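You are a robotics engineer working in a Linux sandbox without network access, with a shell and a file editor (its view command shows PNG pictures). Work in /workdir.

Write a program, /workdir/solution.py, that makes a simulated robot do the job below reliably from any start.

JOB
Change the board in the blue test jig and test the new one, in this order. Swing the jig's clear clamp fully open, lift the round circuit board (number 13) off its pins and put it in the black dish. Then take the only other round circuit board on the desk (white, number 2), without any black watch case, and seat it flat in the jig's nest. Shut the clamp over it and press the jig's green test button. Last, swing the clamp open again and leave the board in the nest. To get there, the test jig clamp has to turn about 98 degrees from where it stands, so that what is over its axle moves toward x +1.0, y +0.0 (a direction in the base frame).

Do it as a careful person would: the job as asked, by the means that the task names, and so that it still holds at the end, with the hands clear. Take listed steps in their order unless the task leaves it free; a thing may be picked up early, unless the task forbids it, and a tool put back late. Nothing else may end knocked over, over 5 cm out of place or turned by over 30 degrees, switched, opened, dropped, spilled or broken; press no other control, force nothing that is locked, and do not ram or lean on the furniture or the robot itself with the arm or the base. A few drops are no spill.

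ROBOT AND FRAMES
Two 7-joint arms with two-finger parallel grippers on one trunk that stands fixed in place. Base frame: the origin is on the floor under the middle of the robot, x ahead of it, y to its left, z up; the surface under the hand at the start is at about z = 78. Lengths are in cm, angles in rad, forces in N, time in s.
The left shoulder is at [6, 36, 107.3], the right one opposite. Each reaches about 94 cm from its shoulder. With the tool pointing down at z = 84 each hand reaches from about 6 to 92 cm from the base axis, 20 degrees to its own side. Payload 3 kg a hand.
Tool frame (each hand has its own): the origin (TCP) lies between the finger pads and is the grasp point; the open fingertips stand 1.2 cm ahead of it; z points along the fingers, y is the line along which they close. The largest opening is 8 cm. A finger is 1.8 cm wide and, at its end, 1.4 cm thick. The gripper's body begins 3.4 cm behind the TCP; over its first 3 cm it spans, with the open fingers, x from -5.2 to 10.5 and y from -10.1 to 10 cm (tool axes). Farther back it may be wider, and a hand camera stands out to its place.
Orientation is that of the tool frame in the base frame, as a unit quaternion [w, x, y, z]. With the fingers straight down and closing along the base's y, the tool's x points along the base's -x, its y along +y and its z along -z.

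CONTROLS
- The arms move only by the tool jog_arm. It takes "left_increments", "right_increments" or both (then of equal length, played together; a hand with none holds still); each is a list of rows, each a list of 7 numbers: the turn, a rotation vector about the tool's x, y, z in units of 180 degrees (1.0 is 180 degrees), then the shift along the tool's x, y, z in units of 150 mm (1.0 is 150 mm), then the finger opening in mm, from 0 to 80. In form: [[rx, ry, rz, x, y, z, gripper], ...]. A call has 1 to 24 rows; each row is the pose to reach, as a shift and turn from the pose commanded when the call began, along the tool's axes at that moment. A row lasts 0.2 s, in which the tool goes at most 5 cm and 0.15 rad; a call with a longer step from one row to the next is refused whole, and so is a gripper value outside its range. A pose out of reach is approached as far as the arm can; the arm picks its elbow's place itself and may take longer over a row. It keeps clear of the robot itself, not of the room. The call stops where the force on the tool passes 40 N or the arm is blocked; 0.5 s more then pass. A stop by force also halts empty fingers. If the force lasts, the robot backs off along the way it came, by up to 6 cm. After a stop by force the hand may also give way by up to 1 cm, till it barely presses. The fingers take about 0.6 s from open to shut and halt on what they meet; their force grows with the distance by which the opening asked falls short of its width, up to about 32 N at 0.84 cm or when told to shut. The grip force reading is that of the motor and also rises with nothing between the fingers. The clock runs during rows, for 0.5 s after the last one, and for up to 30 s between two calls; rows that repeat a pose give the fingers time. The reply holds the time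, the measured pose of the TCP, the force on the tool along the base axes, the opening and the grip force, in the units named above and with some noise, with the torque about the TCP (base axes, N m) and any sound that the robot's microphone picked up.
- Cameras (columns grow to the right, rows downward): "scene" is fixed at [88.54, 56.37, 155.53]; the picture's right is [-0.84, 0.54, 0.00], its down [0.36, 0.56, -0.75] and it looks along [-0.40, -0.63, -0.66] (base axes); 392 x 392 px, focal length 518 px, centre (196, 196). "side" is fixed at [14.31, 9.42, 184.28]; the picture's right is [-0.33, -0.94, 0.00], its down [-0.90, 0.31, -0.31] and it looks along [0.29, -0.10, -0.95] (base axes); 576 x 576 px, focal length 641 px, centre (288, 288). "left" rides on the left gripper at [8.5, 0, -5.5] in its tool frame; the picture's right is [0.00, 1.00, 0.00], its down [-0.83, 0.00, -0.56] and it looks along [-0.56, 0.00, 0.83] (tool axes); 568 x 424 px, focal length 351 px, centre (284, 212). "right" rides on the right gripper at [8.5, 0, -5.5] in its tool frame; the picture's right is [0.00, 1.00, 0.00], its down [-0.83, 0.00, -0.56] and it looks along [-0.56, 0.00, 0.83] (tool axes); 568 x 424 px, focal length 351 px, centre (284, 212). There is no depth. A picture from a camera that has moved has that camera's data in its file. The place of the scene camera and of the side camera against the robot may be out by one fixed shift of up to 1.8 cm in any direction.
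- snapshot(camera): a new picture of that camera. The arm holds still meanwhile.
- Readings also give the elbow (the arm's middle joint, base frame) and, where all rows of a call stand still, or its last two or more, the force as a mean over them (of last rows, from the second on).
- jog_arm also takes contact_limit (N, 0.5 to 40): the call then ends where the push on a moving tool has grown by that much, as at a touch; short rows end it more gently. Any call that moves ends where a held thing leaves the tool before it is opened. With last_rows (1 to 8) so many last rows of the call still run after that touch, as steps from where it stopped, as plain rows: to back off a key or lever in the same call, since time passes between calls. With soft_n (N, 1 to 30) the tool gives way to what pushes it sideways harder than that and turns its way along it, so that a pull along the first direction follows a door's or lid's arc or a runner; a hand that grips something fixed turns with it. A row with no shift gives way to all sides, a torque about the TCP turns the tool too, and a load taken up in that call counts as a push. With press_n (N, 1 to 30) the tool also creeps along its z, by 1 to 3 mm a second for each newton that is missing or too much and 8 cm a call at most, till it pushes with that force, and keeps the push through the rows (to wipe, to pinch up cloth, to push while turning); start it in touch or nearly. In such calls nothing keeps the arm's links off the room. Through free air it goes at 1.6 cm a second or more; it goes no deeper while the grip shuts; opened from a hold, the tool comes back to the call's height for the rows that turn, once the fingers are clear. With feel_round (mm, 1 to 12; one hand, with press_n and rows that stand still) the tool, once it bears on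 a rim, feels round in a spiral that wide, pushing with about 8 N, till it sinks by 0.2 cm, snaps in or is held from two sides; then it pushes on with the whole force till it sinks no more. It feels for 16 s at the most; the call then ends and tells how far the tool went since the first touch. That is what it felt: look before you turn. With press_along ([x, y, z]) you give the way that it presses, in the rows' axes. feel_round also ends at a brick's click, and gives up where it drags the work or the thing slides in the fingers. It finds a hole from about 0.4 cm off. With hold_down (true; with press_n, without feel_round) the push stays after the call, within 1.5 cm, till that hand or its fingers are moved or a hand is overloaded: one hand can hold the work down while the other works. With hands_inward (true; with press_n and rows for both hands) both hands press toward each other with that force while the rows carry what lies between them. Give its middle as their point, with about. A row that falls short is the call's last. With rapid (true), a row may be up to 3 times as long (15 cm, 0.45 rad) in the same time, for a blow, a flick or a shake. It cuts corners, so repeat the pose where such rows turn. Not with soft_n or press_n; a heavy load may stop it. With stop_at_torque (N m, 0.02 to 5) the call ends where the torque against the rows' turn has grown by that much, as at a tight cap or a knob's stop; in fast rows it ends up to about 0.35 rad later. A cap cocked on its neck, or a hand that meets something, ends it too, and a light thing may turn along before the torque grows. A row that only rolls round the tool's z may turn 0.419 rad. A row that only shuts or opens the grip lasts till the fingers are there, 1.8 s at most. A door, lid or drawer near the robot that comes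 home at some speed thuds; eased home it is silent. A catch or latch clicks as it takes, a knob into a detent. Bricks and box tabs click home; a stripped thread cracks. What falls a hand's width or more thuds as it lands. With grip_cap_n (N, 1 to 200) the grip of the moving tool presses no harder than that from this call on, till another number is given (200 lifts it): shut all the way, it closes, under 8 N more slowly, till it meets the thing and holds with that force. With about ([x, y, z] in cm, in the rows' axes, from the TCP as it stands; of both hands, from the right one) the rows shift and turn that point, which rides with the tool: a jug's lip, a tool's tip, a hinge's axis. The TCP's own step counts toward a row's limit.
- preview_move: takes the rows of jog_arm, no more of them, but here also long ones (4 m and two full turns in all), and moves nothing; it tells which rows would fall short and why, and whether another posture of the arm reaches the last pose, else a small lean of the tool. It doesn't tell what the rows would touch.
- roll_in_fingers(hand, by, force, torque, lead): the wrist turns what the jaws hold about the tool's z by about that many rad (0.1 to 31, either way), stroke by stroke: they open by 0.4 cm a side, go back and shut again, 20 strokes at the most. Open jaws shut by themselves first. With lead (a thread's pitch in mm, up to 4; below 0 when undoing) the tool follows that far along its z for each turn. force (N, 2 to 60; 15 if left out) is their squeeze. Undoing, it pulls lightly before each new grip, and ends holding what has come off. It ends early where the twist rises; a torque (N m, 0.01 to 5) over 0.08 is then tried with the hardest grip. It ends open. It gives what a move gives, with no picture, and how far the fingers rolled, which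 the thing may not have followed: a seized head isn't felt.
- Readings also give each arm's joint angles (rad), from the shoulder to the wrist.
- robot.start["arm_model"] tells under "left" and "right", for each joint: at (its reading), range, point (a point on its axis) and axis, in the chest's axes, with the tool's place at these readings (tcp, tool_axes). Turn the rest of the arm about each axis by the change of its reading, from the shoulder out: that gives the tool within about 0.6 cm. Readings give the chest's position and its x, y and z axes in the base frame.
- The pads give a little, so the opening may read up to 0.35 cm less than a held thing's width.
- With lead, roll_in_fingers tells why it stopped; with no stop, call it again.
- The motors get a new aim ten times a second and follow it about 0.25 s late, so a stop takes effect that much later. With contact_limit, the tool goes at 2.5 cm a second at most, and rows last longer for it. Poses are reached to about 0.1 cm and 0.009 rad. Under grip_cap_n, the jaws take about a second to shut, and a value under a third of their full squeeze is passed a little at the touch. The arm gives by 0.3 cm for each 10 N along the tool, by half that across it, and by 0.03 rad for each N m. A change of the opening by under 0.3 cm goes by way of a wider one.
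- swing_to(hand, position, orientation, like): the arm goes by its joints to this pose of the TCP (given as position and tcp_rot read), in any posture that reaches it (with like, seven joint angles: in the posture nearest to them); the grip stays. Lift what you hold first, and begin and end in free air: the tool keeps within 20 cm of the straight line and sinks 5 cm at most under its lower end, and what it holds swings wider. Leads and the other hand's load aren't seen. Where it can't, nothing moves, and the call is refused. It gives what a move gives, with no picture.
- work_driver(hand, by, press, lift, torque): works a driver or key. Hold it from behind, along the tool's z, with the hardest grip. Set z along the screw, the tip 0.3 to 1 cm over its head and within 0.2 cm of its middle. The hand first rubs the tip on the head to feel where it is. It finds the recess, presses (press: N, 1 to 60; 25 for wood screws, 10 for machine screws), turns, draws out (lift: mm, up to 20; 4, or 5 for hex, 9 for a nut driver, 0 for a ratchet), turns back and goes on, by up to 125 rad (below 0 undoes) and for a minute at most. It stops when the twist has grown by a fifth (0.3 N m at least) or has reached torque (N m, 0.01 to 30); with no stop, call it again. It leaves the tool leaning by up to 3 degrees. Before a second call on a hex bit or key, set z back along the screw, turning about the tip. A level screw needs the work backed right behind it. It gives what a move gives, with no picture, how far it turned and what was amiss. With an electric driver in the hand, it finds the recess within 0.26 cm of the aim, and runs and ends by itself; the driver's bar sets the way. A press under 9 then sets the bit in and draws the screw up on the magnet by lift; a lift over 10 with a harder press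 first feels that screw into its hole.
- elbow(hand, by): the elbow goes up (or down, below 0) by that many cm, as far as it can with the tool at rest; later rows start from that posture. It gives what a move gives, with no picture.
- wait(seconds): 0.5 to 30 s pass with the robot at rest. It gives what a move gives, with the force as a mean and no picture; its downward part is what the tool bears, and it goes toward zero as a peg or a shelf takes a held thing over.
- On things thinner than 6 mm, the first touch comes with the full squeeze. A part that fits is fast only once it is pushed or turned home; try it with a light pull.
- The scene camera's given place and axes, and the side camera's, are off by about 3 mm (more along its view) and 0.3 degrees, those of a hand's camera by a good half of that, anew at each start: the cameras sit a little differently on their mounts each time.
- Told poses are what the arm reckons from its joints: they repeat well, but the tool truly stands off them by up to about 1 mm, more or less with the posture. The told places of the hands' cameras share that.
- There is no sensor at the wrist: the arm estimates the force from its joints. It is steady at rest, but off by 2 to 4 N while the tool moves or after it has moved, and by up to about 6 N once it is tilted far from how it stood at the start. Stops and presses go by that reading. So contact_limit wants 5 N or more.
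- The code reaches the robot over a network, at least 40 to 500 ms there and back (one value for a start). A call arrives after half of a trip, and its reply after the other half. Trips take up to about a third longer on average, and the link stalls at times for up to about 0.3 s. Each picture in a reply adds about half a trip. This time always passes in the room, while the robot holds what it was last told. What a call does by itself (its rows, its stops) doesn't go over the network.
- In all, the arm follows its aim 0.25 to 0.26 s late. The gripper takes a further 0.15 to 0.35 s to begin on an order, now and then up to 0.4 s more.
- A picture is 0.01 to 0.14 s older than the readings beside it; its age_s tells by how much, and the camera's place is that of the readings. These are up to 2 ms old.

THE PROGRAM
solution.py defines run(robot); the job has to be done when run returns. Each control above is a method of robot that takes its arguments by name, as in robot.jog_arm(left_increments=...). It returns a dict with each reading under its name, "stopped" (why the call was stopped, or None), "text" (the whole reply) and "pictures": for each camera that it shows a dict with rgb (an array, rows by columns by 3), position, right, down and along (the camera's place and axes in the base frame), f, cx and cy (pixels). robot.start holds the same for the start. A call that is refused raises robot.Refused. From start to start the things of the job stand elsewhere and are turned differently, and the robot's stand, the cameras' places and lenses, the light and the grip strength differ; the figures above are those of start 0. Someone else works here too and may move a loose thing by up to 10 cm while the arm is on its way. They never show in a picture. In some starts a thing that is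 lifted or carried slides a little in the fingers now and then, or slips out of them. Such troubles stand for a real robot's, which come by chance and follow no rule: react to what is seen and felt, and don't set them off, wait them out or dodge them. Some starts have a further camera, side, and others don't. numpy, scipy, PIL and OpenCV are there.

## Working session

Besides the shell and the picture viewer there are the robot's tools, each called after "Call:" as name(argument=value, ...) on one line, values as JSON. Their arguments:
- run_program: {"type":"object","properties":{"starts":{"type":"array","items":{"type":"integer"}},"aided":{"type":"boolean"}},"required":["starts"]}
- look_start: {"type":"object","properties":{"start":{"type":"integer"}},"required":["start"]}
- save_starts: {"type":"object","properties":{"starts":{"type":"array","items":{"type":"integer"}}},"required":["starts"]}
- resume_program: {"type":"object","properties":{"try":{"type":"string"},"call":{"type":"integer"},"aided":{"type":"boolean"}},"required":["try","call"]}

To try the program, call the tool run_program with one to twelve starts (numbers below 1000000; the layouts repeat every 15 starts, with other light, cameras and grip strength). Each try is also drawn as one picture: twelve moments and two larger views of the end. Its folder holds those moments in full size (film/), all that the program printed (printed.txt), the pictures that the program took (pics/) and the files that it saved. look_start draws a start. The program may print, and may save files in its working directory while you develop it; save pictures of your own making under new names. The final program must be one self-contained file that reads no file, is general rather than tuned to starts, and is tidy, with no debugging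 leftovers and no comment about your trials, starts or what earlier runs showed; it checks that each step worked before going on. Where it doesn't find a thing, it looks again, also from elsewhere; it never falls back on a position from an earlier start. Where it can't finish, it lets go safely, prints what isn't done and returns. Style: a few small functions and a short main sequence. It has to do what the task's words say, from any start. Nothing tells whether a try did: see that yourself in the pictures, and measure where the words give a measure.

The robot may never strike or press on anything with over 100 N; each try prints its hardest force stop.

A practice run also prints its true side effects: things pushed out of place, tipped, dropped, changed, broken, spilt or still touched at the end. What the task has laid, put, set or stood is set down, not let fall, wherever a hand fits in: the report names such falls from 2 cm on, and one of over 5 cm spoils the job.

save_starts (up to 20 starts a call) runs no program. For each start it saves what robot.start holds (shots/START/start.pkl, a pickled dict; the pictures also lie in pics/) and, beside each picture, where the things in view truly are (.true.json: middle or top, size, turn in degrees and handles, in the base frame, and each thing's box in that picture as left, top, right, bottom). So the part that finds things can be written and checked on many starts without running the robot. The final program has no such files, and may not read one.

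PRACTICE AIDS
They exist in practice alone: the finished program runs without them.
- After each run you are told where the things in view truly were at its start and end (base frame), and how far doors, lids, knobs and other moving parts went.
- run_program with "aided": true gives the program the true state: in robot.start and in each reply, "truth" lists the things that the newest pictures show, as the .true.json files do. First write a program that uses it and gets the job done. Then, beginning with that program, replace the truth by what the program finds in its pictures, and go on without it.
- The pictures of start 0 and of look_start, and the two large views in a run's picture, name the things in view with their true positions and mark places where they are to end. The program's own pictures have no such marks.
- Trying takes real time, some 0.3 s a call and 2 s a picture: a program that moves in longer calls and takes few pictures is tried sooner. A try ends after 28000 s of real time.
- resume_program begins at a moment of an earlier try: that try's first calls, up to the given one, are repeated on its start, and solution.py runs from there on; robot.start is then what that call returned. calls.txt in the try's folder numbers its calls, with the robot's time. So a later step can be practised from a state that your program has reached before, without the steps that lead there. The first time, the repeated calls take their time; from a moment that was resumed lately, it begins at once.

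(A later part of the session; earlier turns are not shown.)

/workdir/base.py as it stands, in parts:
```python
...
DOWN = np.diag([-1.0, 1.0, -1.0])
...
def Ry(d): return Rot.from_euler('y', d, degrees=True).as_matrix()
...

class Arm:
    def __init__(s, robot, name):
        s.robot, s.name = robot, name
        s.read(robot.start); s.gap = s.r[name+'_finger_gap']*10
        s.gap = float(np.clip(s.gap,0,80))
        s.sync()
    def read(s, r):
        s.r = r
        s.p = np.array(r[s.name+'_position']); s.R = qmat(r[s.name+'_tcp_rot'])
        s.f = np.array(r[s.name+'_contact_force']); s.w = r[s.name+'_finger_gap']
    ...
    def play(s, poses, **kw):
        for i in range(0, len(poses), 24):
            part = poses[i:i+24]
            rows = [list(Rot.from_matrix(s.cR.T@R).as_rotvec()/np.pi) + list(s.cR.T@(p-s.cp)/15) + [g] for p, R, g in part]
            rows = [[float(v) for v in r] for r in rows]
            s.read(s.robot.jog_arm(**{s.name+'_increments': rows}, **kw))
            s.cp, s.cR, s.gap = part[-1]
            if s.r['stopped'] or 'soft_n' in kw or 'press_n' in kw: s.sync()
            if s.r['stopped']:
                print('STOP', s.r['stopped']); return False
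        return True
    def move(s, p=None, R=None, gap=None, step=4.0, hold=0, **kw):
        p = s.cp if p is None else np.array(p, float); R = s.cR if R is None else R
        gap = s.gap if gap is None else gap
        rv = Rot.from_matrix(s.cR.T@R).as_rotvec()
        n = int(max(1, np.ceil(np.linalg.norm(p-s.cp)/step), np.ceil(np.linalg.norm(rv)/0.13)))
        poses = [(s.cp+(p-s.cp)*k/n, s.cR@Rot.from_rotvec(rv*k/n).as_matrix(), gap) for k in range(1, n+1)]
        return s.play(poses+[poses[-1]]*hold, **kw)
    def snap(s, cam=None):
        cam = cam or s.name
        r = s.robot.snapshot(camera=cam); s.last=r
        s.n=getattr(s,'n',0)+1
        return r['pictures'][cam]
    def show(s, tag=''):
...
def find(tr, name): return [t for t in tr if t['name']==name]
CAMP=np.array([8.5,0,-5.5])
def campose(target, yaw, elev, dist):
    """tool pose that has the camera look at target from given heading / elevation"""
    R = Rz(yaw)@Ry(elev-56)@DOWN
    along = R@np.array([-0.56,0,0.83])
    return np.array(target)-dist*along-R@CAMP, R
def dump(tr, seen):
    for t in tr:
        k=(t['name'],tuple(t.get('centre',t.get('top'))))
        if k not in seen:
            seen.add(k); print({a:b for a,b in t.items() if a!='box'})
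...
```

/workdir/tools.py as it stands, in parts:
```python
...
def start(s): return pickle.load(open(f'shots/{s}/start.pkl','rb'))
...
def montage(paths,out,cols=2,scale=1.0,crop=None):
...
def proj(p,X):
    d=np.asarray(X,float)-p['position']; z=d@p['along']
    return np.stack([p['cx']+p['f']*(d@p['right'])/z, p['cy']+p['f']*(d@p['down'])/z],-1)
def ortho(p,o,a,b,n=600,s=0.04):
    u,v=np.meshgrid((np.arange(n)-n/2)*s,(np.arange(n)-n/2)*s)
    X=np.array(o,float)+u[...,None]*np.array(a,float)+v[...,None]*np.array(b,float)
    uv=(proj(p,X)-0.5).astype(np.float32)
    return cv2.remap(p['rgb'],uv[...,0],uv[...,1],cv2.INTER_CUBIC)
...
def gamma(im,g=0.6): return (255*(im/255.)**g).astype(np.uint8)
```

View /workdir/pics/a.png

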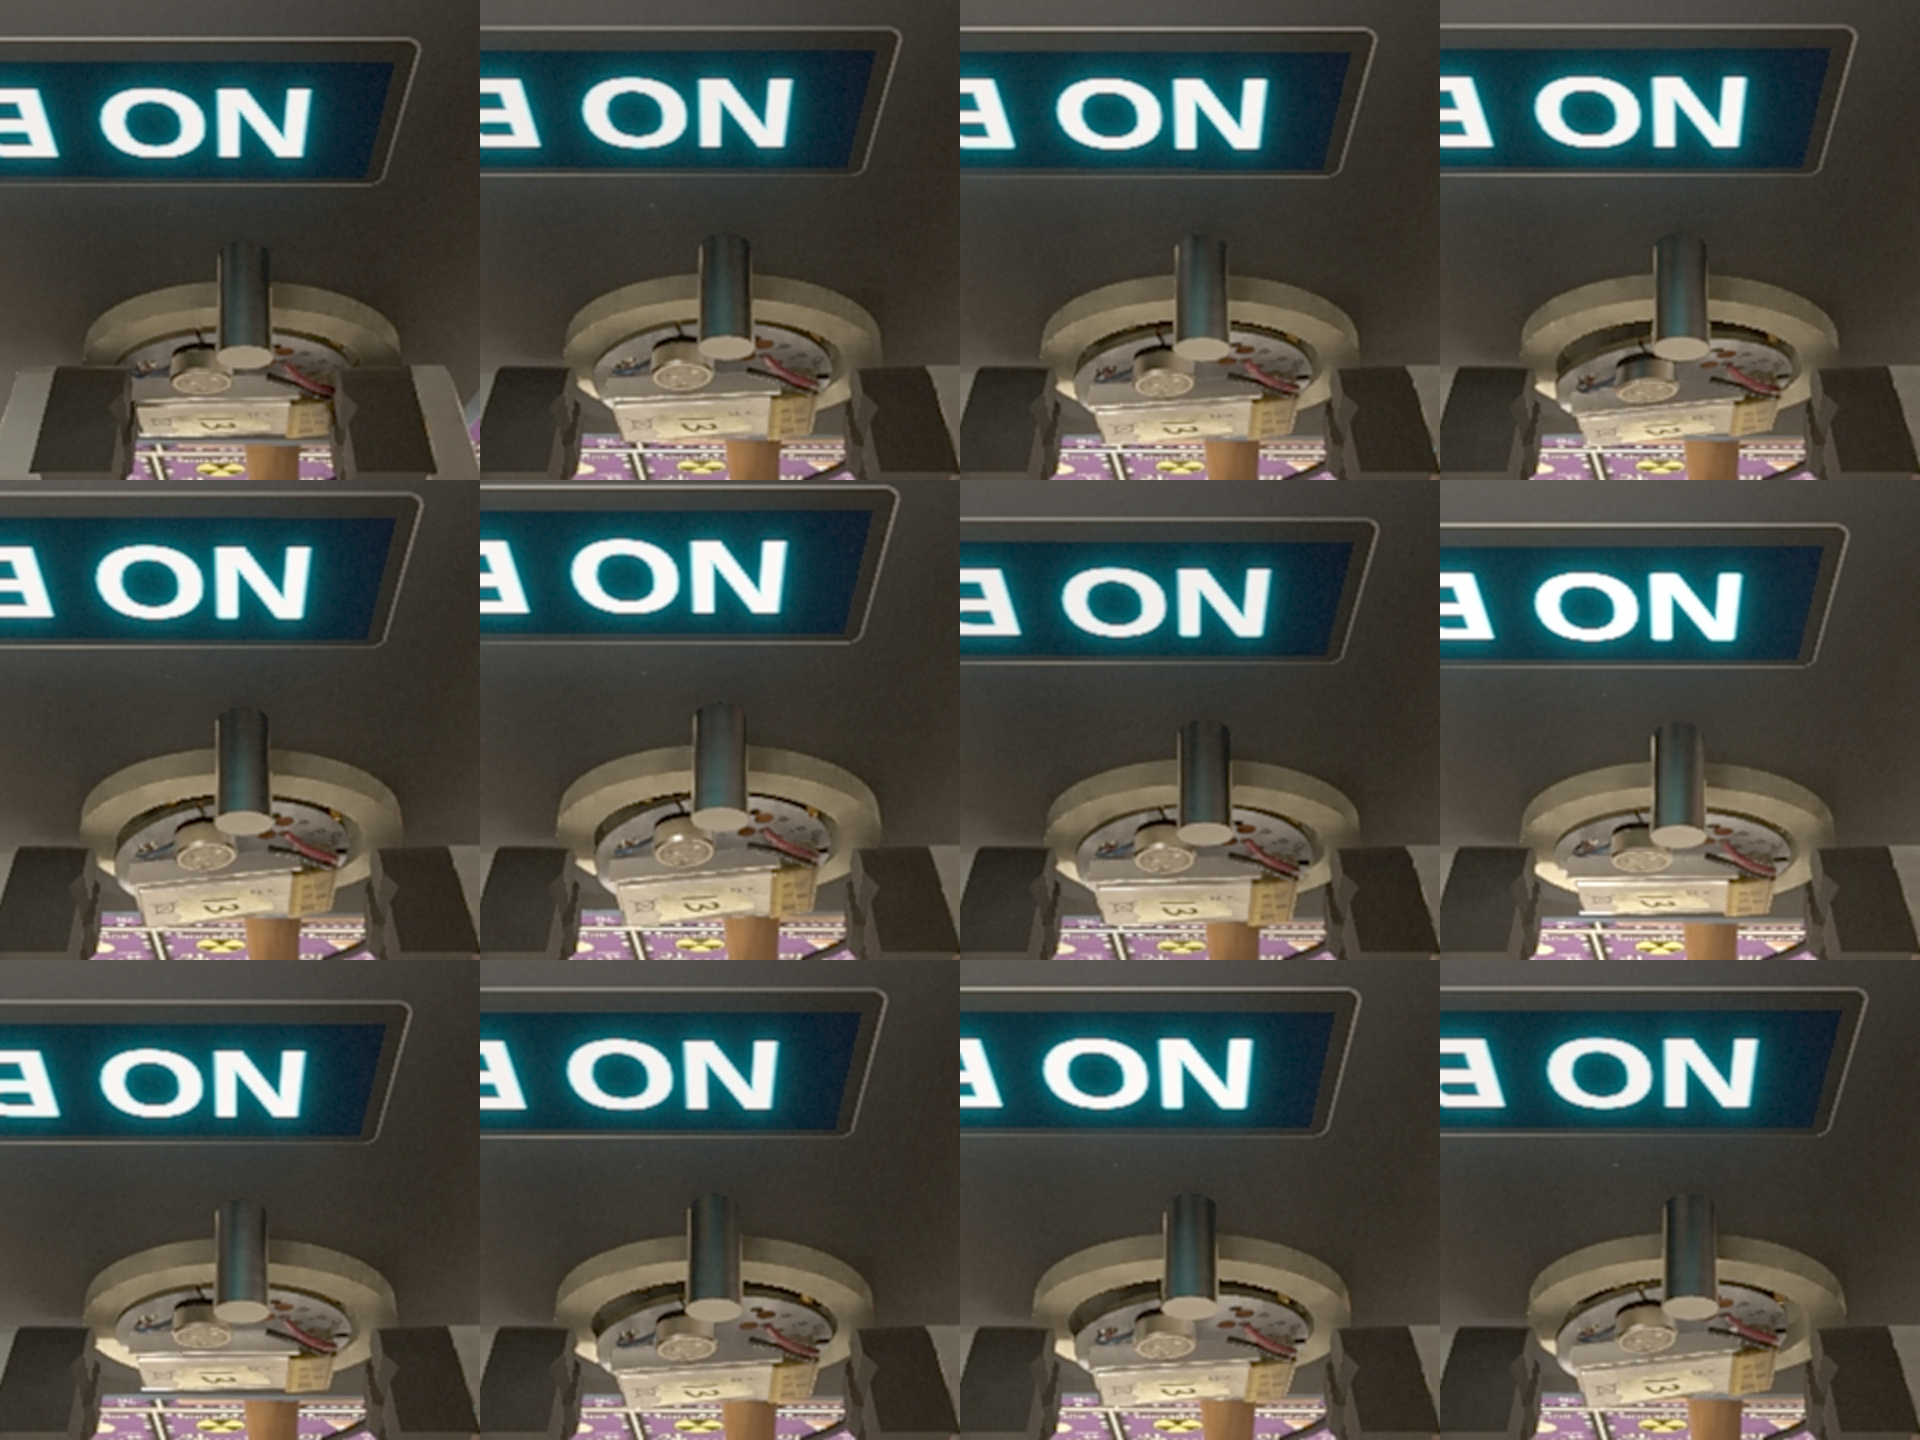

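```bash
cd /workdir; python3 - <<'E'
s=open('base.py').read()
s=s.replace("        return r['pictures'][cam]","        REC.append(dict(pic=r['pictures'][cam],cam=cam,p=s.p.copy(),R=s.R.copy(),w=s.w,q=s.r[s.name+'_joint angles'],truth=r.get('truth'),tag=TAG[0]))\n        return r['pictures'][cam]")
s=s.replace("class Arm:","REC=[]; TAG=['']\ndef save(): pickle.dump(REC,open('rec.pkl','wb'))\nclass Arm:")
s=s.replace("if s.r['stopped'] or 'soft_n'","if s.r['stopped'] or np.linalg.norm(s.p-s.cp)>0.6 or 'soft_n'")
open('base.py','w').write(s)
E
cat > e1.py <<'E'
def run(robot):
    L, Rr = Arm(robot,'left'), Arm(robot,'right')
    T=robot.start['truth']
    J=np.array(find(T,'test jig nest')[0]['top'])
    B=np.array([t['centre'] for t in find(T,'circuit board') if t['centre'][2]<81][0])
    def look(A,T,yaw,el,d,tag,gap=80):
        p,R=campose(T,yaw,el,d); A.move(p,R,gap=gap,hold=3); TAG[0]=tag; A.snap()
    Rr.move([55,-30,108],DOWN)
    P=J+[3.6,0,1.6]; K=np.array([-6,0,1.7])
    def pose(a):
        R=Ry(-15+0.25*a)@DOWN
        return P+Ry(a)@K-R[:,2]*0.55, R
    look(L,J+[-3,-3,0],0,75,22,'closed')
    p,R=pose(0)
    L.move(p+[0,0,5],R,gap=35,hold=1)
    L.move(p,R,step=1,hold=1)
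    L.move(gap=0,hold=2,grip_cap_n=8)
    L.play([pose(a)+(0,) for a in np.arange(4.2,101,4.2)])
    L.move(gap=35,hold=2)
    L.move(L.cp+[0,0,6])
    C=J+[-3,-2,0]
    for yaw,el,d in [(0,75,22),(-45,70,22),(-90,65,22),(-45,45,22),(0,42,22),(45,50,22),(30,70,22),(0,60,30)]:
        look(L,C,yaw,el,d,'cal')
    look(L,C,0,60,22,'gap',40); look(L,C,0,60,22,'gap',15); look(L,C,0,60,22,'gap',80)
    L.move([50,45,110],DOWN)
    for yaw,el,d in [(0,75,22),(-45,70,22),(-90,60,22),(-45,45,22),(0,42,22),(45,50,22),(30,75,22),(0,60,30)]:
        look(Rr,B+[-3,3,0],yaw,el,d,'cal')
    look(Rr,B,0,60,22,'gap',40); look(Rr,B,0,60,22,'gap',15)
    look(Rr,B,0,80,17,'board'); look(Rr,B,-50,60,17,'board')
    Rr.move(Rr.cp+[0,0,8])
    look(Rr,J,10,40,20,'nest')
    save()
E
cat base.py e1.py > solution.py
```

```text
(no output)
```

Call:
run_program(starts=[0,1,3,9], aided=true)

```text
start 0: the program ran to its end; ended at 106 s after 59 calls; force stops 0; side effects: none; picture: runs/009_start0/film.png
truly, at the start (base frame, cm): test jig clamp middle [66.7, 11.5, 83.7], turned to 0.0 degrees (shut 0.0, open 100.0); circuit board middle [66.7, 11.5, 82.5], turned -90.0 degrees; parts dish middle [30.3, -4.6, 79.2], turned 9.0 degrees; circuit board middle [74.6, -20.7, 79.5], turned -90.0 degrees; test jig nest top [66.7, 11.5, 82.0], turned -90.0 degrees; test jig test button middle [58.4, 8.5, 82.1], slid to -0.0 (shut 0.0, open 0.2); charger power switch middle [53.7, 39.9, 81.7], slid to 0.0 (shut 0.0, open 1.2); charger middle [56.5, 31.5, 79.7], turned -90.0 degrees; wristwatch middle [67.1, -20.2, 80.2], turned -90.0 degrees; test jig flash button middle [58.4, 12.9, 82.1], slid to -0.0 (shut 0.0, open 0.2); first part of the stud strap middle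 [68.2, -16.7, 79.6], turned to -0.3 degrees (shut -40.0, open 40.0); first part of the holed strap middle [69.4, -22.8, 79.6], turned to 0.3 degrees (shut -40.0, open 40.0); twin-tip probe middle [68.0, 34.9, 78.6], turned -90.0 degrees; second part of the stud strap middle [70.2, -15.5, 79.1], turned to -0.1 degrees (shut -40.0, open 40.0); second part of the holed strap middle [71.4, -21.8, 79.2], turned to 0.4 degrees (shut -40.0, open 40.0); third part of the holed strap middle [72.6, -19.7, 79.0], turned to 0.1 degrees (shut -40.0, open 40.0)
truly, at the end (base frame, cm): test jig clamp middle [71.1, 11.4, 87.1], turned to 100.0 degrees (shut 0.0, open 100.0); circuit board middle [66.7, 11.5, 82.5], turned -90.0 degrees; parts dish middle [30.3, -4.6, 79.2], turned 9.0 degrees; circuit board middle [74.6, -20.7, 79.5], turned -90.0 degrees; test jig nest top [66.7, 11.5, 82.0], turned -90.0 degrees; test jig test button middle [58.4, 8.5, 82.1], slid to -0.0 (shut 0.0, open 0.2); test jig flash button middle [58.5, 12.9, 82.1], slid to -0.0 (shut 0.0, open 0.2); test jig power switch middle [54.5, 7.9, 82.7], slid to 1.2 (shut 0.0, open 1.2); test jig middle [61.5, 8.5, 80.9], turned -90.0 degrees; test jig erase button middle [58.4, 4.1, 82.1], slid to -0.0 (shut 0.0, open 0.2); rubber stamp middle [78.5, 12.5, 81.9], turned -90.0 degrees; charger middle [56.5, 31.5, 79.7], turned -90.0 degrees; twin-tip probe middle [68.0, 34.9, 78.6], turned -90.0 degrees; label printer print button middle [85.5, 24.9, 83.6], slid to -0.0 (shut 0.0, open 0.2); pill pouch middle [76.5, -11.8, 78.0], its own corners [[72.1, -7.1, 78.0], [73.0, -17.1, 78.0], [81.0, -16.4, 78.0], [80.1, -6.4, 78.0]], 100% lying open; second part of the stud strap middle [70.2, -15.5, 79.1], turned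 to -0.1 degrees (shut -40.0, open 40.0)
truly, parts that move: test jig clamp turns from 0 (shut) to 100 (open) degrees: 0 at the start, 0 to 100 on the way, 100 at the end; test jig test button slides from 0 (shut) to 2 (open) mm: -0 at the start, -0 to -0 on the way, -0 at the end; charger power switch slides from 0 (shut) to 12 (open) mm: 0 at the start, 0 to 0 on the way, 0 at the end; test jig flash button slides from 0 (shut) to 2 (open) mm: -0 at the start, -0 to -0 on the way, -0 at the end; first part of the stud strap turns from -40 (shut) to 40 (open) degrees: -0.3 at the start, -0.3 to -0.3 on the way, -0.3 at the end; first part of the holed strap turns from -40 (shut) to 40 (open) degrees: 0.3 at the start, 0.3 to 0.3 on the way, 0.3 at the end; second part of the stud strap turns from -40 (shut) to 40 (open) degrees: -0.1 at the start, -0.1 to -0.1 on the way, -0.1 at the end; second part of the holed strap turns from -40 (shut) to 40 (open) degrees: 0.4 at the start, 0.4 to 0.4 on the way, 0.4 at the end

start 1: the program ran to its end; ended at 89 s after 59 calls; force stops 0; side effects: none; picture: runs/009_start1/film.png
truly, at the start (base frame, cm): test jig clamp middle [66.7, 21.5, 83.7], turned to 0.0 degrees (shut 0.0, open 100.0); circuit board middle [66.7, 21.5, 82.5], turned -90.0 degrees; parts dish middle [43.0, 21.2, 79.2], turned 41.0 degrees; circuit board middle [74.6, -10.7, 79.5], turned -90.0 degrees; test jig nest top [66.7, 21.5, 82.0], turned -90.0 degrees; test jig test button middle [58.4, 18.5, 82.1], slid to -0.0 (shut 0.0, open 0.2); charger power switch middle [53.7, 49.9, 81.7], slid to 0.0 (shut 0.0, open 1.2); charger middle [56.5, 41.5, 79.7], turned -90.0 degrees; test jig flash button middle [58.4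, 22.9, 82.1], slid to -0.0 (shut 0.0, open 0.2); test jig power switch middle [54.5, 17.9, 82.7], slid to 1.2 (shut 0.0, open 1.2); build list middle [56.0, -20.7, 78.0], its own corners [[51.8, -9.5, 78.0], [48.9, -30.3, 78.0], [60.3, -31.9, 78.0], [63.2, -11.1, 78.0]], 100% lying open; test jig erase button middle [58.4, 14.1, 82.1], slid to -0.0 (shut 0.0, open 0.2); test jig middle [61.5, 18.5, 80.9], turned -90.0 degrees; wristwatch middle [67.1, -10.2, 80.2], turned -90.0 degrees; twin-tip probe middle [68.0, 44.9, 78.6], turned -90.0 degrees; first part of the stud strap middle [68.2, -6.6, 79.6], turned to -0.3 degrees (shut -40.0, open 40.0)
truly, at the end (base frame, cm): test jig clamp middle [71.1, 21.5, 87.1], turned to 100.0 degrees (shut 0.0, open 100.0); circuit board middle [66.7, 21.5, 82.5], turned -90.0 degrees; parts dish middle [43.0, 21.2, 79.2], turned 41.0 degrees; circuit board middle [74.6, -10.7, 79.5], turned -90.0 degrees; test jig nest top [66.7, 21.5, 82.0], turned -90.0 degrees; test jig test button middle [58.4, 18.5, 82.1], slid to -0.0 (shut 0.0, open 0.2); test jig flash button middle [58.4, 22.9, 82.1], slid to -0.0 (shut 0.0, open 0.2); test jig power switch middle [54.5, 17.9, 82.7], slid to 1.2 (shut 0.0, open 1.2); test jig middle [61.5, 18.5, 80.9], turned -90.0 degrees; test jig erase button middle [58.4, 14.1, 82.1], slid to -0.0 (shut 0.0, open 0.2); rubber stamp middle [78.5, 22.5, 81.9], turned -90.0 degrees; charger middle [56.5, 41.5, 79.7], turned -90.0 degrees; charger power switch middle [53.7, 49.9, 81.7], slid to 0.0 (shut 0.0, open 1.2); twin-tip probe middle [68.0, 44.9, 78.6], turned -90.0 degrees; label printer print button middle [85.5, 34.9, 83.6], slid to -0.0 (shut 0.0, open 0.2); second part of the stud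 strap middle [70.2, -5.5, 79.1], turned to -0.1 degrees (shut -40.0, open 40.0)
truly, parts that move: test jig clamp turns from 0 (shut) to 100 (open) degrees: 0 at the start, 0 to 100 on the way, 100 at the end; test jig test button slides from 0 (shut) to 2 (open) mm: -0 at the start, -0 to -0 on the way, -0 at the end; charger power switch slides from 0 (shut) to 12 (open) mm: 0 at the start, 0 to 0 on the way, 0 at the end; test jig flash button slides from 0 (shut) to 2 (open) mm: -0 at the start, -0 to -0 on the way, -0 at the end; test jig power switch slides from 0 (shut) to 12 (open) mm: 12 at the start, 12 to 12 on the way, 12 at the end; test jig erase button slides from 0 (shut) to 2 (open) mm: -0 at the start, -0 to -0 on the way, -0 at the end; first part of the stud strap turns from -40 (shut) to 40 (open) degrees: -0.3 at the start, -0.3 to -0.3 on the way, -0.3 at the end; middle gift box lid turns from 0 (shut) to 150 (open) degrees: -0 at the start, -0 to -0 on the way, -0 at the end

start 3: the program ran to its end; ended at 88 s after 59 calls; force stops 0; side effects: none; picture: runs/009_start3/film.png
truly, at the start (base frame, cm): test jig clamp middle [66.7, 16.5, 83.7], turned to 0.0 degrees (shut 0.0, open 100.0); circuit board middle [66.7, 16.5, 82.5], turned -90.0 degrees; parts dish middle [40.5, 25.8, 79.2], turned -58.0 degrees; circuit board middle [74.6, -15.7, 79.5], turned -90.0 degrees; test jig nest top [66.7, 16.5, 82.0], turned -90.0 degrees; test jig test button middle [58.4, 13.5, 82.1], slid to -0.0 (shut 0.0, open 0.2); wristwatch middle [67.1, -15.2, 80.2], turned -90.0 degrees; build list middle [56.0, -25.7, 78.0], its own corners [[51.8, -14.5, 78.0], [48.9, -35.3, 78.0], [60.3, -36.9, 78.0], [63.2,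 -16.1, 78.0]], 100% lying open; first part of the stud strap middle [68.2, -11.7, 79.6], turned to -0.3 degrees (shut -40.0, open 40.0); first part of the holed strap middle [69.4, -17.8, 79.6], turned to 0.3 degrees (shut -40.0, open 40.0); second part of the stud strap middle [70.2, -10.5, 79.1], turned to -0.1 degrees (shut -40.0, open 40.0); test jig erase button middle [58.4, 9.1, 82.1], slid to -0.0 (shut 0.0, open 0.2); charger power switch middle [53.7, 44.9, 81.7], slid to 0.0 (shut 0.0, open 1.2); charger middle [56.5, 36.5, 79.7], turned -90.0 degrees; test jig flash button middle [58.4, 17.9, 82.1], slid to -0.0 (shut 0.0, open 0.2); test jig power switch middle [54.5, 12.9, 82.7], slid to 1.2 (shut 0.0, open 1.2)
truly, at the end (base frame, cm): test jig clamp middle [71.1, 16.5, 87.1], turned to 100.0 degrees (shut 0.0, open 100.0); circuit board middle [66.7, 16.5, 82.5], turned -90.0 degrees; parts dish middle [40.5, 25.8, 79.2], turned -58.0 degrees; circuit board middle [74.6, -15.7, 79.5], turned -90.0 degrees; test jig nest top [66.7, 16.5, 82.0], turned -90.0 degrees; test jig test button middle [58.4, 13.5, 82.1], slid to -0.0 (shut 0.0, open 0.2); test jig flash button middle [58.4, 17.9, 82.1], slid to -0.0 (shut 0.0, open 0.2); test jig power switch middle [54.5, 12.9, 82.7], slid to 1.2 (shut 0.0, open 1.2); test jig middle [61.5, 13.5, 80.9], turned -90.0 degrees; test jig erase button middle [58.4, 9.1, 82.1], slid to -0.0 (shut 0.0, open 0.2); rubber stamp middle [78.5, 17.5, 81.9], turned -90.0 degrees; charger middle [56.5, 36.5, 79.7], turned -90.0 degrees; charger power switch middle [53.7, 44.9, 81.7], slid to 0.0 (shut 0.0, open 1.2); twin-tip probe middle [68.0, 39.9, 78.6], turned -90.0 degrees; label printer print button middle [85.5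, 29.9, 83.6], slid to -0.0 (shut 0.0, open 0.2); pill pouch middle [76.5, -6.8, 78.0], its own corners [[72.1, -2.1, 78.0], [73.0, -12.1, 78.0], [81.0, -11.4, 78.0], [80.1, -1.4, 78.0]], 100% lying open
truly, parts that move: test jig clamp turns from 0 (shut) to 100 (open) degrees: 0 at the start, 0 to 100 on the way, 100 at the end; test jig test button slides from 0 (shut) to 2 (open) mm: -0 at the start, -0 to -0 on the way, -0 at the end; first part of the stud strap turns from -40 (shut) to 40 (open) degrees: -0.3 at the start, -0.3 to -0.3 on the way, -0.3 at the end; first part of the holed strap turns from -40 (shut) to 40 (open) degrees: 0.3 at the start, 0.3 to 0.3 on the way, 0.3 at the end; second part of the stud strap turns from -40 (shut) to 40 (open) degrees: -0.1 at the start, -0.1 to -0.1 on the way, -0.1 at the end; test jig erase button slides from 0 (shut) to 2 (open) mm: -0 at the start, -0 to -0 on the way, -0 at the end; charger power switch slides from 0 (shut) to 12 (open) mm: 0 at the start, 0 to 0 on the way, 0 at the end; test jig flash button slides from 0 (shut) to 2 (open) mm: -0 at the start, -0 to -0 on the way, -0 at the end

start 9: the program ran to its end; ended at 93 s after 59 calls; force stops 0; side effects: none; picture: runs/009_start9/film.png
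truly, at the start (base frame, cm): test jig clamp middle [71.7, 16.5, 83.7], turned to 0.0 degrees (shut 0.0, open 100.0); circuit board middle [71.7, 16.5, 82.5], turned -90.0 degrees; parts dish middle [34.0, 7.3, 79.2], turned -147.0 degrees; circuit board middle [79.6, -15.7, 79.5], turned -90.0 degrees; test jig nest top [71.7, 16.5, 82.0], turned -90.0 degrees; test jig test button middle [63.4, 13.5, 82.1], slid to -0.0 (shut 0.0, open 0.2); build list middle [61.0, -25.7, 78.0], its own corners [[56.8, -14.5, 78.0], [53.9, -35.3, 78.0], [65.3, -36.9, 78.0], [68.2, -16.1, 78.0]], 100% lying open; test jig power switch middle [59.5, 12.9, 82.7], slid to 1.2 (shut 0.0, open 1.2); test jig flash button middle [63.4, 17.9, 82.1], slid to -0.0 (shut 0.0, open 0.2); wristwatch middle [72.1, -15.2, 80.2], turned -90.0 degrees; charger middle [61.5, 36.5, 79.7], turned -90.0 degrees; charger power switch middle [58.7, 44.9, 81.7], slid to 0.0 (shut 0.0, open 1.2); first part of the stud strap middle [73.2, -11.6, 79.6], turned to -0.3 degrees (shut -40.0, open 40.0); first part of the holed strap middle [74.4, -17.7, 79.6], turned to 0.3 degrees (shut -40.0, open 40.0); test jig erase button middle [63.4, 9.1, 82.1], slid to -0.0 (shut 0.0, open 0.2); second part of the stud strap middle [75.2, -10.5, 79.1], turned to -0.1 degrees (shut -40.0, open 40.0)
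truly, at the end (base frame, cm): test jig clamp middle [76.1, 16.5, 87.1], turned to 100.0 degrees (shut 0.0, open 100.0); circuit board middle [71.7, 16.5, 82.5], turned -90.0 degrees; parts dish middle [34.0, 7.3, 79.2], turned -147.0 degrees; circuit board middle [79.6, -15.7, 79.5], turned -90.0 degrees; test jig nest top [71.7, 16.5, 82.0], turned -90.0 degrees; test jig test button middle [63.4, 13.5, 82.1], slid to -0.0 (shut 0.0, open 0.2); test jig flash button middle [63.4, 17.9, 82.1], slid to -0.0 (shut 0.0, open 0.2); test jig power switch middle [59.5, 12.9, 82.7], slid to 1.2 (shut 0.0, open 1.2); test jig middle [66.5, 13.5, 80.9], turned -90.0 degrees; test jig erase button middle [63.4, 9.1, 82.1], slid to -0.0 (shut 0.0, open 0.2); rubber stamp middle [83.5, 17.5, 81.9], turned -90.0 degrees; charger middle [61.5, 36.5, 79.7], turned -90.0 degrees; twin-tip probe middle [73.0, 39.9, 78.6], turned -90.0 degrees; label printer print button middle [90.5, 29.9, 83.6], slid to -0.0 (shut 0.0, open 0.2); second part of the stud strap middle [75.2, -10.5, 79.1], turned to -0.1 degrees (shut -40.0, open 40.0); pill pouch middle [81.5, -6.7, 78.0], its own corners [[77.1, -2.1, 78.0], [78.0, -12.1, 78.0], [86.0, -11.4, 78.0], [85.1, -1.4, 78.0]], 100% lying open
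truly, parts that move: test jig clamp turns from 0 (shut) to 100 (open) degrees: 0 at the start, 0 to 100 on the way, 100 at the end; test jig test button slides from 0 (shut) to 2 (open) mm: -0 at the start, -0 to -0 on the way, -0 at the end; test jig power switch slides from 0 (shut) to 12 (open) mm: 12 at the start, 12 to 12 on the way, 12 at the end; test jig flash button slides from 0 (shut) to 2 (open) mm: -0 at the start, -0 to -0 on the way, -0 at the end; charger power switch slides from 0 (shut) to 12 (open) mm: 0 at the start, 0 to 0 on the way, 0 at the end; first part of the stud strap turns from -40 (shut) to 40 (open) degrees: -0.3 at the start, -0.3 to -0.3 on the way, -0.3 at the end; first part of the holed strap turns from -40 (shut) to 40 (open) degrees: 0.3 at the start, 0.3 to 0.3 on the way, 0.3 at the end; test jig erase button slides from 0 (shut) to 2 (open) mm: -0 at the start, -0 to -0 on the way, -0 at the end
```

```bash
cd /workdir; ls runs/009_start0; cat >> tools.py <<'E'
def rec(run): return pickle.load(open(f'runs/{run}/rec.pkl','rb'))
E
python3 -c "
from tools import *
from base import *
np.set_printoptions(suppress=True,linewidth=200)
for run in ('009_start0','009_start9'):
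  for r in rec(run)[::2]:
    p=r['pic']; R=r['R']; C=np.array([p['right'],p['down'],p['along']]).T
    N=np.array([[0,1,0],[-0.8269,0,-0.5623],[-0.5623,0,0.8269]]).T
    print(r['cam'],r['tag'],r['w'],np.round(R.T@(p['position']-r['p']),2),np.round(np.degrees(Rot.from_matrix(R.T@C@N.T).as_rotvec()),2))
"
```

```text
calls.txt
film
film.png
pics
printed.txt
rec.pkl
solution.py
left closed 8.0 [ 8.54  0.06 -5.51] [-0.08 -0.06  0.04]
left cal 7.98 [ 8.55 -0.02 -5.54] [-0.07  0.04  0.03]
left cal 7.98 [ 8.55  0.02 -5.54] [0.07 0.06 0.18]
left cal 7.98 [ 8.5   0.06 -5.55] [-0.03 -0.03  0.06]
left cal 7.98 [ 8.53  0.01 -5.53] [-0.09 -0.01  0.03]
left gap 1.98 [ 8.55  0.04 -5.53] [ 0.03 -0.04  0.08]
right cal 8.0 [ 8.46 -0.09 -5.4 ] [-0.06  0.03  0.01]
right cal 8.0 [ 8.46  0.   -5.44] [0.01 0.02 0.12]
right cal 8.0 [ 8.56 -0.07 -5.39] [-0.05  0.04  0.13]
right cal 8.0 [ 8.54 -0.08 -5.4 ] [ 0.02 -0.07  0.07]
right gap 4.0 [ 8.51 -0.08 -5.41] [-0.05 -0.    0.14]
right board 8.0 [ 8.47 -0.08 -5.4 ] [-0.04 -0.01  0.12]
right nest 8.0 [ 8.55 -0.09 -5.42] [ 0.03 -0.04  0.09]
left closed 7.99 [ 8.48  0.   -5.54] [ 0.03 -0.11  0.01]
left cal 7.97 [ 8.49  0.05 -5.52] [ 0.08 -0.02  0.01]
left cal 7.97 [ 8.47  0.01 -5.54] [-0.05 -0.05  0.05]
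left cal 7.97 [ 8.47 -0.01 -5.53] [ 0.14 -0.02  0.04]
left cal 7.97 [ 8.45  0.01 -5.53] [ 0.13 -0.08  0.08]
left gap 1.56 [ 8.47  0.   -5.53] [ 0.05 -0.07 -0.06]
right cal 7.99 [ 8.57  0.03 -5.5 ] [ 0.06 -0.01 -0.03]
right cal 7.99 [ 8.57 -0.04 -5.43] [-0.12 -0.09 -0.06]
right cal 7.99 [ 8.6   0.08 -5.4 ] [-0.01 -0.11  0.06]
right cal 7.99 [ 8.52  0.05 -5.4 ] [0.13 0.07 0.07]
right gap 4.01 [ 8.55  0.03 -5.43] [ 0.06 -0.03 -0.02]
right board 7.99 [ 8.53  0.02 -5.44] [ 0.04  0.02 -0.04]
right nest 7.99 [ 8.57  0.03 -5.45] [ 0.04 -0.08 -0.02]
```

```bash
cd /workdir; cat > ba.py <<'E'
from tools import *
from base import *
from scipy.optimize import least_squares
from scipy.sparse import lil_matrix
np.set_printoptions(suppress=True,linewidth=200,precision=3)
NOM=Rot.from_matrix(np.array([[0,1,0],[-0.8269,0,-0.5623],[-0.5623,0,0.8269]]).T).as_matrix()
def campose_of(r,mode):
    p=r['pic']
    if mode=='cam': return p['position'],Rot.from_matrix(np.array([p['right'],p['down'],p['along']]).T).as_matrix()
    return r['p']+r['R']@CAMP, r['R']@NOM
def tracks(rs,ctr):
    # match on rectified images of the desk plane
    S=0.045;n=900
    ims=[cv2.cvtColor(ortho(r['pic'],ctr,[0,1,0],[1,0,0],n,S),cv2.COLOR_RGB2GRAY) for r in rs]
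    masks=[]
    for r in rs:
        q=dict(r['pic']); m=np.zeros((424,568,3),np.uint8); m[8:295,8:-8]=255; m[8:416,170:400]=255; q['rgb']=m
        masks.append(cv2.erode(ortho(q,ctr,[0,1,0],[1,0,0],n,S)[...,0],np.ones((25,25)))>200)
    def norm(a):
        a=np.log(a.astype(np.float32)+10); a=cv2.GaussianBlur(a,(0,0),1.2)-cv2.GaussianBlur(a,(0,0),8); return a
    N=[norm(i) for i in ims]
    ref=len(rs)-1
    pts=cv2.goodFeaturesToTrack(N[ref],300,0.02,22,mask=masks[ref].astype(np.uint8),blockSize=11)[:,0].astype(int)
    obs=[]
    for k,(u,v) in enumerate(pts):
        if min(u,v)<35 or max(u,v)>n-36: continue
        t=N[ref][v-14:v+15,u-14:u+15]; o=[]
        for i in range(len(rs)):
            if not masks[i][v,u]: continue
            c=cv2.matchTemplate(N[i][v-28:v+29,u-28:u+29],t,cv2.TM_CCOEFF_NORMED); _,mx,_,(a,b)=cv2.minMaxLoc(c)
            if mx<0.88 or min(a,b)<1 or max(a,b)>27: continue
            da=(c[b,a-1]-c[b,a+1])/(2*(c[b,a-1]+c[b,a+1]-2*mx)); db=(c[b-1,a]-c[b+1,a])/(2*(c[b-1,a]+c[b+1,a]-2*mx))
            X=np.array(ctr)+[(v+b+db-14-n/2)*S,(u+a+da-14-n/2)*S,0]
            o.append((i,proj(rs[i]['pic'],X)))
        if len(o)>=3: obs.append((np.array(ctr)+[(v-n/2)*S,(u-n/2)*S,0],o))
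    return obs
def solve(rs,obs,mode,free=False):
    I=np.array([i for _,o in obs for i,_ in o]); J=np.array([j for j,(_,o) in enumerate(obs) for _ in o]); U=np.array([u for _,o in obs for _,u in o])
    P=np.array([campose_of(r,mode)[0] for r in rs]); C=np.array([campose_of(r,mode)[1] for r in rs]); n=len(rs)
    def f(x):
        X=x[6+6*n:].reshape(-1,3); e=x[6:6+6*n].reshape(n,6)
        d=np.einsum('nji,nj->ni',C[I],X[J]-P[I])-x[:3]-e[I,:3]
        d=Rot.from_rotvec(-(x[3:6]+e[I,3:])/20).apply(d)
        return np.r_[(351.4*d[:,:2]/d[:,2:]+[284,212]-U).ravel(),e.ravel()*(15 if free else 1000)]
    x0=np.r_[np.zeros(6+6*n),np.ravel([X for X,_ in obs])]
    A=lil_matrix((2*len(I)+6*n,len(x0)),dtype=int); A[:2*len(I),:6]=1
    for k in range(len(I)): A[2*k:2*k+2,6+6*I[k]:12+6*I[k]]=1; A[2*k:2*k+2,6+6*n+3*J[k]:9+6*n+3*J[k]]=1
    for k in range(6*n): A[2*len(I)+k,6+k]=1
    r=least_squares(f,x0,jac_sparsity=A,loss='soft_l1',f_scale=0.3,x_scale='jac',max_nfev=100)
    return r.x[:6],np.median(np.abs(r.fun[:2*len(I)])),r.x[6:6+6*n].reshape(n,6),np.median(r.x[6+6*n:].reshape(-1,3)[:,2])
if __name__=='__main__':
    out={}
    for run in ('009_start0','009_start1','009_start3','009_start9'):
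        for cam in ('left','right'):
            rs=[r for r in rec(run) if r['cam']==cam and r['tag']=='cal']
            c=rs[-1]['pic']; ctr=c['position']+c['along']*30; ctr[2]=78.03
            obs=tracks(rs,ctr)
            for mode,free in (('cam',False),('tool',False),('cam',True)):
                x,res,e,z=solve(rs,obs,mode,free); print(run,cam,len(obs),mode,free,x[:3],np.degrees(x[3:]/20),'res %.2f z %.3f'%(res,z), 'e',e.std(0) if free else '')
                out[run,cam,mode,free]=x
    pickle.dump(out,open('ba.pkl','wb'))
E
time python3 ba.py
```

```text
009_start0 left 126 cam False [ 0.058 -0.017  0.4  ] [-0.14  -0.368  0.596] res 0.10 z 78.120 e 
009_start0 left 126 tool False [-0.012 -0.047  0.279] [-0.199 -0.24   0.253] res 0.15 z 78.108 e 
009_start0 left 126 cam True [ 0.01  -0.012  0.431] [-0.119 -0.226  0.105] res 0.05 z 78.108 e [0.008 0.008 0.013 0.007 0.009 0.004]
009_start0 right 198 cam False [ 0.152  0.058 -0.125] [0.214 0.032 0.027] res 0.07 z 77.921 e 
009_start0 right 198 tool False [ 0.173  0.078 -0.211] [ 0.229 -0.078  0.05 ] res 0.11 z 78.057 e 
009_start0 right 198 cam True [ 0.147  0.056 -0.127] [ 0.189  0.047 -0.053] res 0.03 z 77.929 e [0.007 0.003 0.012 0.002 0.002 0.003]
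009_start1 left 133 cam False [-0.152 -0.055  0.264] [-0.044 -0.061  0.23 ] res 0.13 z 78.153 e 
009_start1 left 133 tool False [-0.102 -0.107  0.117] [-0.142 -0.122  0.06 ] res 0.13 z 78.153 e 
009_start1 left 133 cam True [-0.194 -0.082  0.272] [-0.076  0.036 -0.012] res 0.04 z 78.152 e [0.007 0.008 0.011 0.005 0.007 0.004]
009_start1 right 193 cam False [-0.098 -0.025 -0.172] [-0.133 -0.182  0.057] res 0.10 z 77.939 e 
009_start1 right 193 tool False [-0.108 -0.017 -0.154] [-0.039 -0.137  0.164] res 0.11 z 78.010 e 
009_start1 right 193 cam True [-0.157  0.008 -0.14 ] [-0.079 -0.054 -0.051] res 0.03 z 77.949 e [0.007 0.01  0.015 0.005 0.005 0.006]
009_start3 left 131 cam False [-0.048 -0.019  0.053] [-0.119 -0.1    0.375] res 0.14 z 77.929 e 
009_start3 left 131 tool False [-0.095 -0.026  0.053] [-0.11   0.019 -0.036] res 0.11 z 77.954 e 
009_start3 left 131 cam True [-0.069 -0.043  0.054] [-0.128 -0.012 -0.013] res 0.07 z 77.914 e [0.011 0.005 0.009 0.008 0.009 0.007]
009_start3 right 191 cam False [0.084 0.05  0.333] [ 0.143 -0.142  0.22 ] res 0.09 z 78.004 e 
009_start3 right 191 tool False [ 0.023 -0.016  0.251] [ 0.006 -0.001 -0.037] res 0.11 z 78.068 e 
009_start3 right 191 cam True [0.012 0.03  0.35 ] [ 0.127  0.037 -0.073] res 0.04 z 77.972 e [0.01  0.004 0.005 0.006 0.009 0.003]
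009_start9 left 132 cam False [-0.124 -0.111 -0.015] [0.202 0.074 0.114] res 0.11 z 77.981 e 
009_start9 left 132 tool False [-0.033 -0.193  0.093] [ 0.115 -0.171  0.112] res 0.14 z 77.898 e 
009_start9 left 132 cam True [-0.102 -0.142  0.022] [ 0.164  0.066 -0.131] res 0.04 z 77.972 e [0.008 0.006 0.005 0.004 0.009 0.002]
009_start9 right 206 cam False [-0.061 -0.006 -0.025] [0.006 0.166 0.159] res 0.08 z 77.984 e 
009_start9 right 206 tool False [ 0.031 -0.107 -0.02 ] [-0.053 -0.007  0.39 ] res 0.12 z 77.977 e 
009_start9 right 206 cam True [-0.055 -0.023 -0.08 ] [-0.036  0.166  0.098] res 0.03 z 77.992 e [0.01  0.007 0.006 0.007 0.006 0.004]
real	0m19.146s
user	0m19.012s
sys	0m1.060s
```

```bash
cd /workdir; python3 -c "
from tools import *
rs=[r for r in rec('009_start0') if r['cam']=='right' and r['w']>7.9]
im=np.mean([r['pic']['rgb'] for r in rs],0).astype(np.uint8)
r4=[r for r in rec('009_start0') if r['cam']=='right' and r['tag']=='gap']
def z(im,x0,y0):
    c=cv2.resize(gamma(im)[y0:y0+120,x0:x0+140],None,fx=6,fy=6,interpolation=cv2.INTER_CUBIC)
    for x in range(0,140,10): cv2.line(c,(x*6+3,0),(x*6+3,8),(255,255,0)); cv2.putText(c,str(x0+x),(x*6,20),0,0.4,(255,255,0))
    for y in range(0,120,10): cv2.line(c,(0,y*6+3),(8,y*6+3),(255,255,0)); cv2.putText(c,str(y0+y),(10,y*6+6),0,0.4,(255,255,0))
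    return c
montage([z(im,30,300),z(im,400,300)],'pics/a.png',2,1); print([r['w'] for r in r4])
"
```

```text
[4.0, 1.5]
```

View /workdir/pics/a.png

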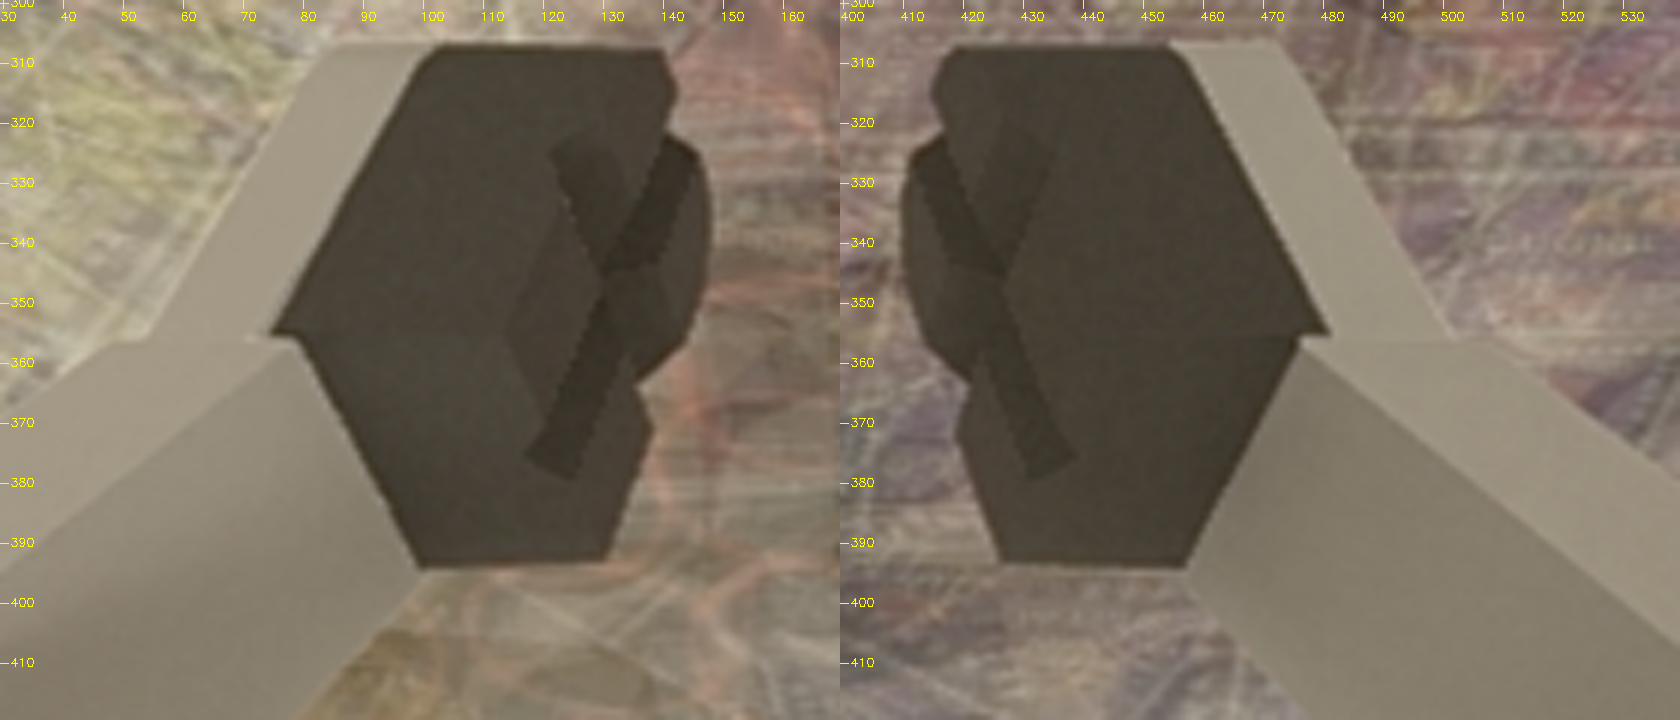

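```bash
cd /workdir; cat > fing.py <<'E'
from ba import *
from scipy.ndimage import map_coordinates, gaussian_filter
BA=pickle.load(open('ba.pkl','rb'))
def line_pts(g,a,b):
    a,b=np.array(a,float),np.array(b,float); out=[]
    t=(b-a)/np.linalg.norm(b-a); n=np.array([t[1],-t[0]])
    for s0,s1 in ((0,.5),(.5,1)):
        P=a+np.linspace(s0,s1,15)[:,None]*(b-a); o=np.arange(-2.5,2.51,0.1)
        Q=P[:,None]+o[None,:,None]*n
        pr=map_coordinates(g,[Q[...,1]-.5,Q[...,0]-.5],order=3,prefilter=False).mean(0)
        d=np.abs(np.gradient(pr)); out.append((P.mean(0)+o[d.argmax()]*n,n))
    return out
def mod(m,w,s):
    xb,yb,zc,yc,kb,kc=m
    B=np.array([[0.88,s*(w/2+yb-kb),0.9],[0.88,s*(w/2+yb+kb),-0.4]]); B[:,0]=xb
    C=np.array([[0.65,s*(w/2+yc-kc),zc],[-0.65,s*(w/2+yc+kc),zc]])
    return B,C
def pr(X,e):
    d=(X-CAMP)@NOM-e[:3]; d=Rot.from_rotvec(-e[3:]/20).apply(d); return 351.4*d[:,:2]/d[:,2:]+[284,212]
m=np.array([0.88,0.9,-0.6,0.8,0,0])
data=[]
for run in ('009_start0','009_start1','009_start3','009_start9'):
    for cam in ('left','right'):
        e=BA[run,cam,'cam',True]
        for r in rec(run):
            if r['cam']!=cam or 1.6<r['w']<3: continue
            g=gaussian_filter(r['pic']['rgb'].astype(float).mean(2),0.5)
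            # coarse shift per finger
            for s in (-1,1):
                L=[pr(X,e) for X in mod(m,r['w'],s)]
                best=None
                P=np.vstack([a+np.linspace(0,1,12)[:,None]*(b-a) for a,b in L]); 
                N=np.vstack([np.tile([(b-a)[1],-(b-a)[0]]/np.linalg.norm(b-a),(12,1)) for a,b in L])*s
                du,dv=np.meshgrid(np.arange(-12,12.1,.5),np.arange(-12,12.1,.5)); D=np.stack([du.ravel(),dv.ravel()],1)[:,None]
                f=lambda Q: map_coordinates(g,[Q[...,1]-.5,Q[...,0]-.5],order=1)
                sc=np.sqrt(np.clip(f(P+D+N)-f(P+D-N),0,None)).mean(1); d=D[sc.argmax(),0]
                if r['w']>7.9:
                  for k,(a,b) in enumerate(L):
                    for q,n in line_pts(g,a+d,b+d): data.append((run,cam,id(r),r['w'],s,k,q))
def resid(rows,m,e):
    o=[]
    for _,_,_,w,s,k,q in rows:
        a,b=pr(mod(m,w,s)[k],e); t=(b-a)/np.linalg.norm(b-a); o.append((q-a)@[t[1],-t[0]])
    return np.array(o)
keys=[(run,cam) for run in ('009_start0','009_start1','009_start3','009_start9') for cam in ('left','right')]
R={k:[d for d in data if d[:2]==k][::1] for k in keys}
def f(x):
    mm=np.r_[0.88,x[0],x[1],x[2],x[3],x[4]]
    return np.concatenate([np.r_[resid(R[k][:40],mm,BA[k+('cam',True)]+x[5+6*i:11+6*i]),x[5+6*i:11+6*i]*20] for i,k in enumerate(keys)])
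r=least_squares(f,np.r_[m[1:],np.zeros(48)],loss='soft_l1',f_scale=0.3); print(r.x[:5],np.median(abs(r.fun))); print(r.x[5:].reshape(-1,6))
mm=np.r_[0.88,r.x[:5]]
for k in keys:
    es=[]
    for i in range(0,len(R[k]),8):
        rr=least_squares(lambda e:np.r_[resid(R[k][i:i+8],mm,e),e[3:]*5],np.zeros(6)); es.append(rr.x)
    es=np.array(es); print(k,es.mean(0),es.std(0), 'BA',BA[k+('cam',True)], 'tcp err',)
E
time python3 fing.py
```

```text
[ 0.926 -0.639  0.73   0.006 -0.001] 0.07949877857576307
[[-0.022 -0.01  -0.053  0.001 -0.019 -0.007]
 [-0.018  0.004 -0.004 -0.002 -0.007 -0.001]
 [ 0.015 -0.002  0.017  0.003  0.001 -0.012]
 [ 0.007 -0.01   0.016  0.004  0.003 -0.   ]
 [-0.002  0.031 -0.011 -0.007 -0.003 -0.001]
 [-0.009 -0.006 -0.022  0.001  0.     0.01 ]
 [-0.006  0.017  0.002 -0.006 -0.005  0.003]
 [ 0.002 -0.006  0.038  0.007  0.005  0.011]]
('009_start0', 'left') [-0.065 -0.007  0.37  -0.004 -0.015 -0.008] [0.003 0.004 0.002 0.004 0.004 0.005] BA [ 0.01  -0.012  0.431 -0.042 -0.079  0.037] tcp err
('009_start0', 'right') [ 0.135  0.031 -0.119  0.004  0.001 -0.011] [0.003 0.002 0.002 0.003 0.005 0.007] BA [ 0.147  0.056 -0.127  0.066  0.016 -0.018] tcp err
('009_start1', 'left') [-0.165 -0.075  0.286 -0.004 -0.007 -0.007] [0.001 0.003 0.001 0.002 0.002 0.006] BA [-0.194 -0.082  0.272 -0.026  0.013 -0.004] tcp err
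('009_start1', 'right') [-0.156  0.006 -0.13  -0.003 -0.004 -0.013] [0.003 0.003 0.005 0.005 0.006 0.005] BA [-0.157  0.008 -0.14  -0.028 -0.019 -0.018] tcp err
('009_start3', 'left') [-0.071  0.012  0.034 -0.    -0.005 -0.001] [0.003 0.003 0.002 0.003 0.003 0.008] BA [-0.069 -0.043  0.054 -0.045 -0.004 -0.005] tcp err
('009_start3', 'right') [ 0.01   0.004  0.332  0.007  0.006 -0.001] [0.004 0.003 0.004 0.003 0.006 0.008] BA [ 0.012  0.03   0.35   0.044  0.013 -0.026] tcp err
('009_start9', 'left') [-0.086 -0.149  0.035  0.002 -0.013 -0.019] [0.002 0.002 0.004 0.002 0.003 0.004] BA [-0.102 -0.142  0.022  0.057  0.023 -0.046] tcp err
('009_start9', 'right') [-0.031 -0.027 -0.043  0.001  0.028  0.057] [0.002 0.003 0.002 0.003 0.005 0.009] BA [-0.055 -0.023 -0.08  -0.013  0.058  0.034] tcp err
real	0m5.919s
user	0m6.795s
sys	0m0.155s
```

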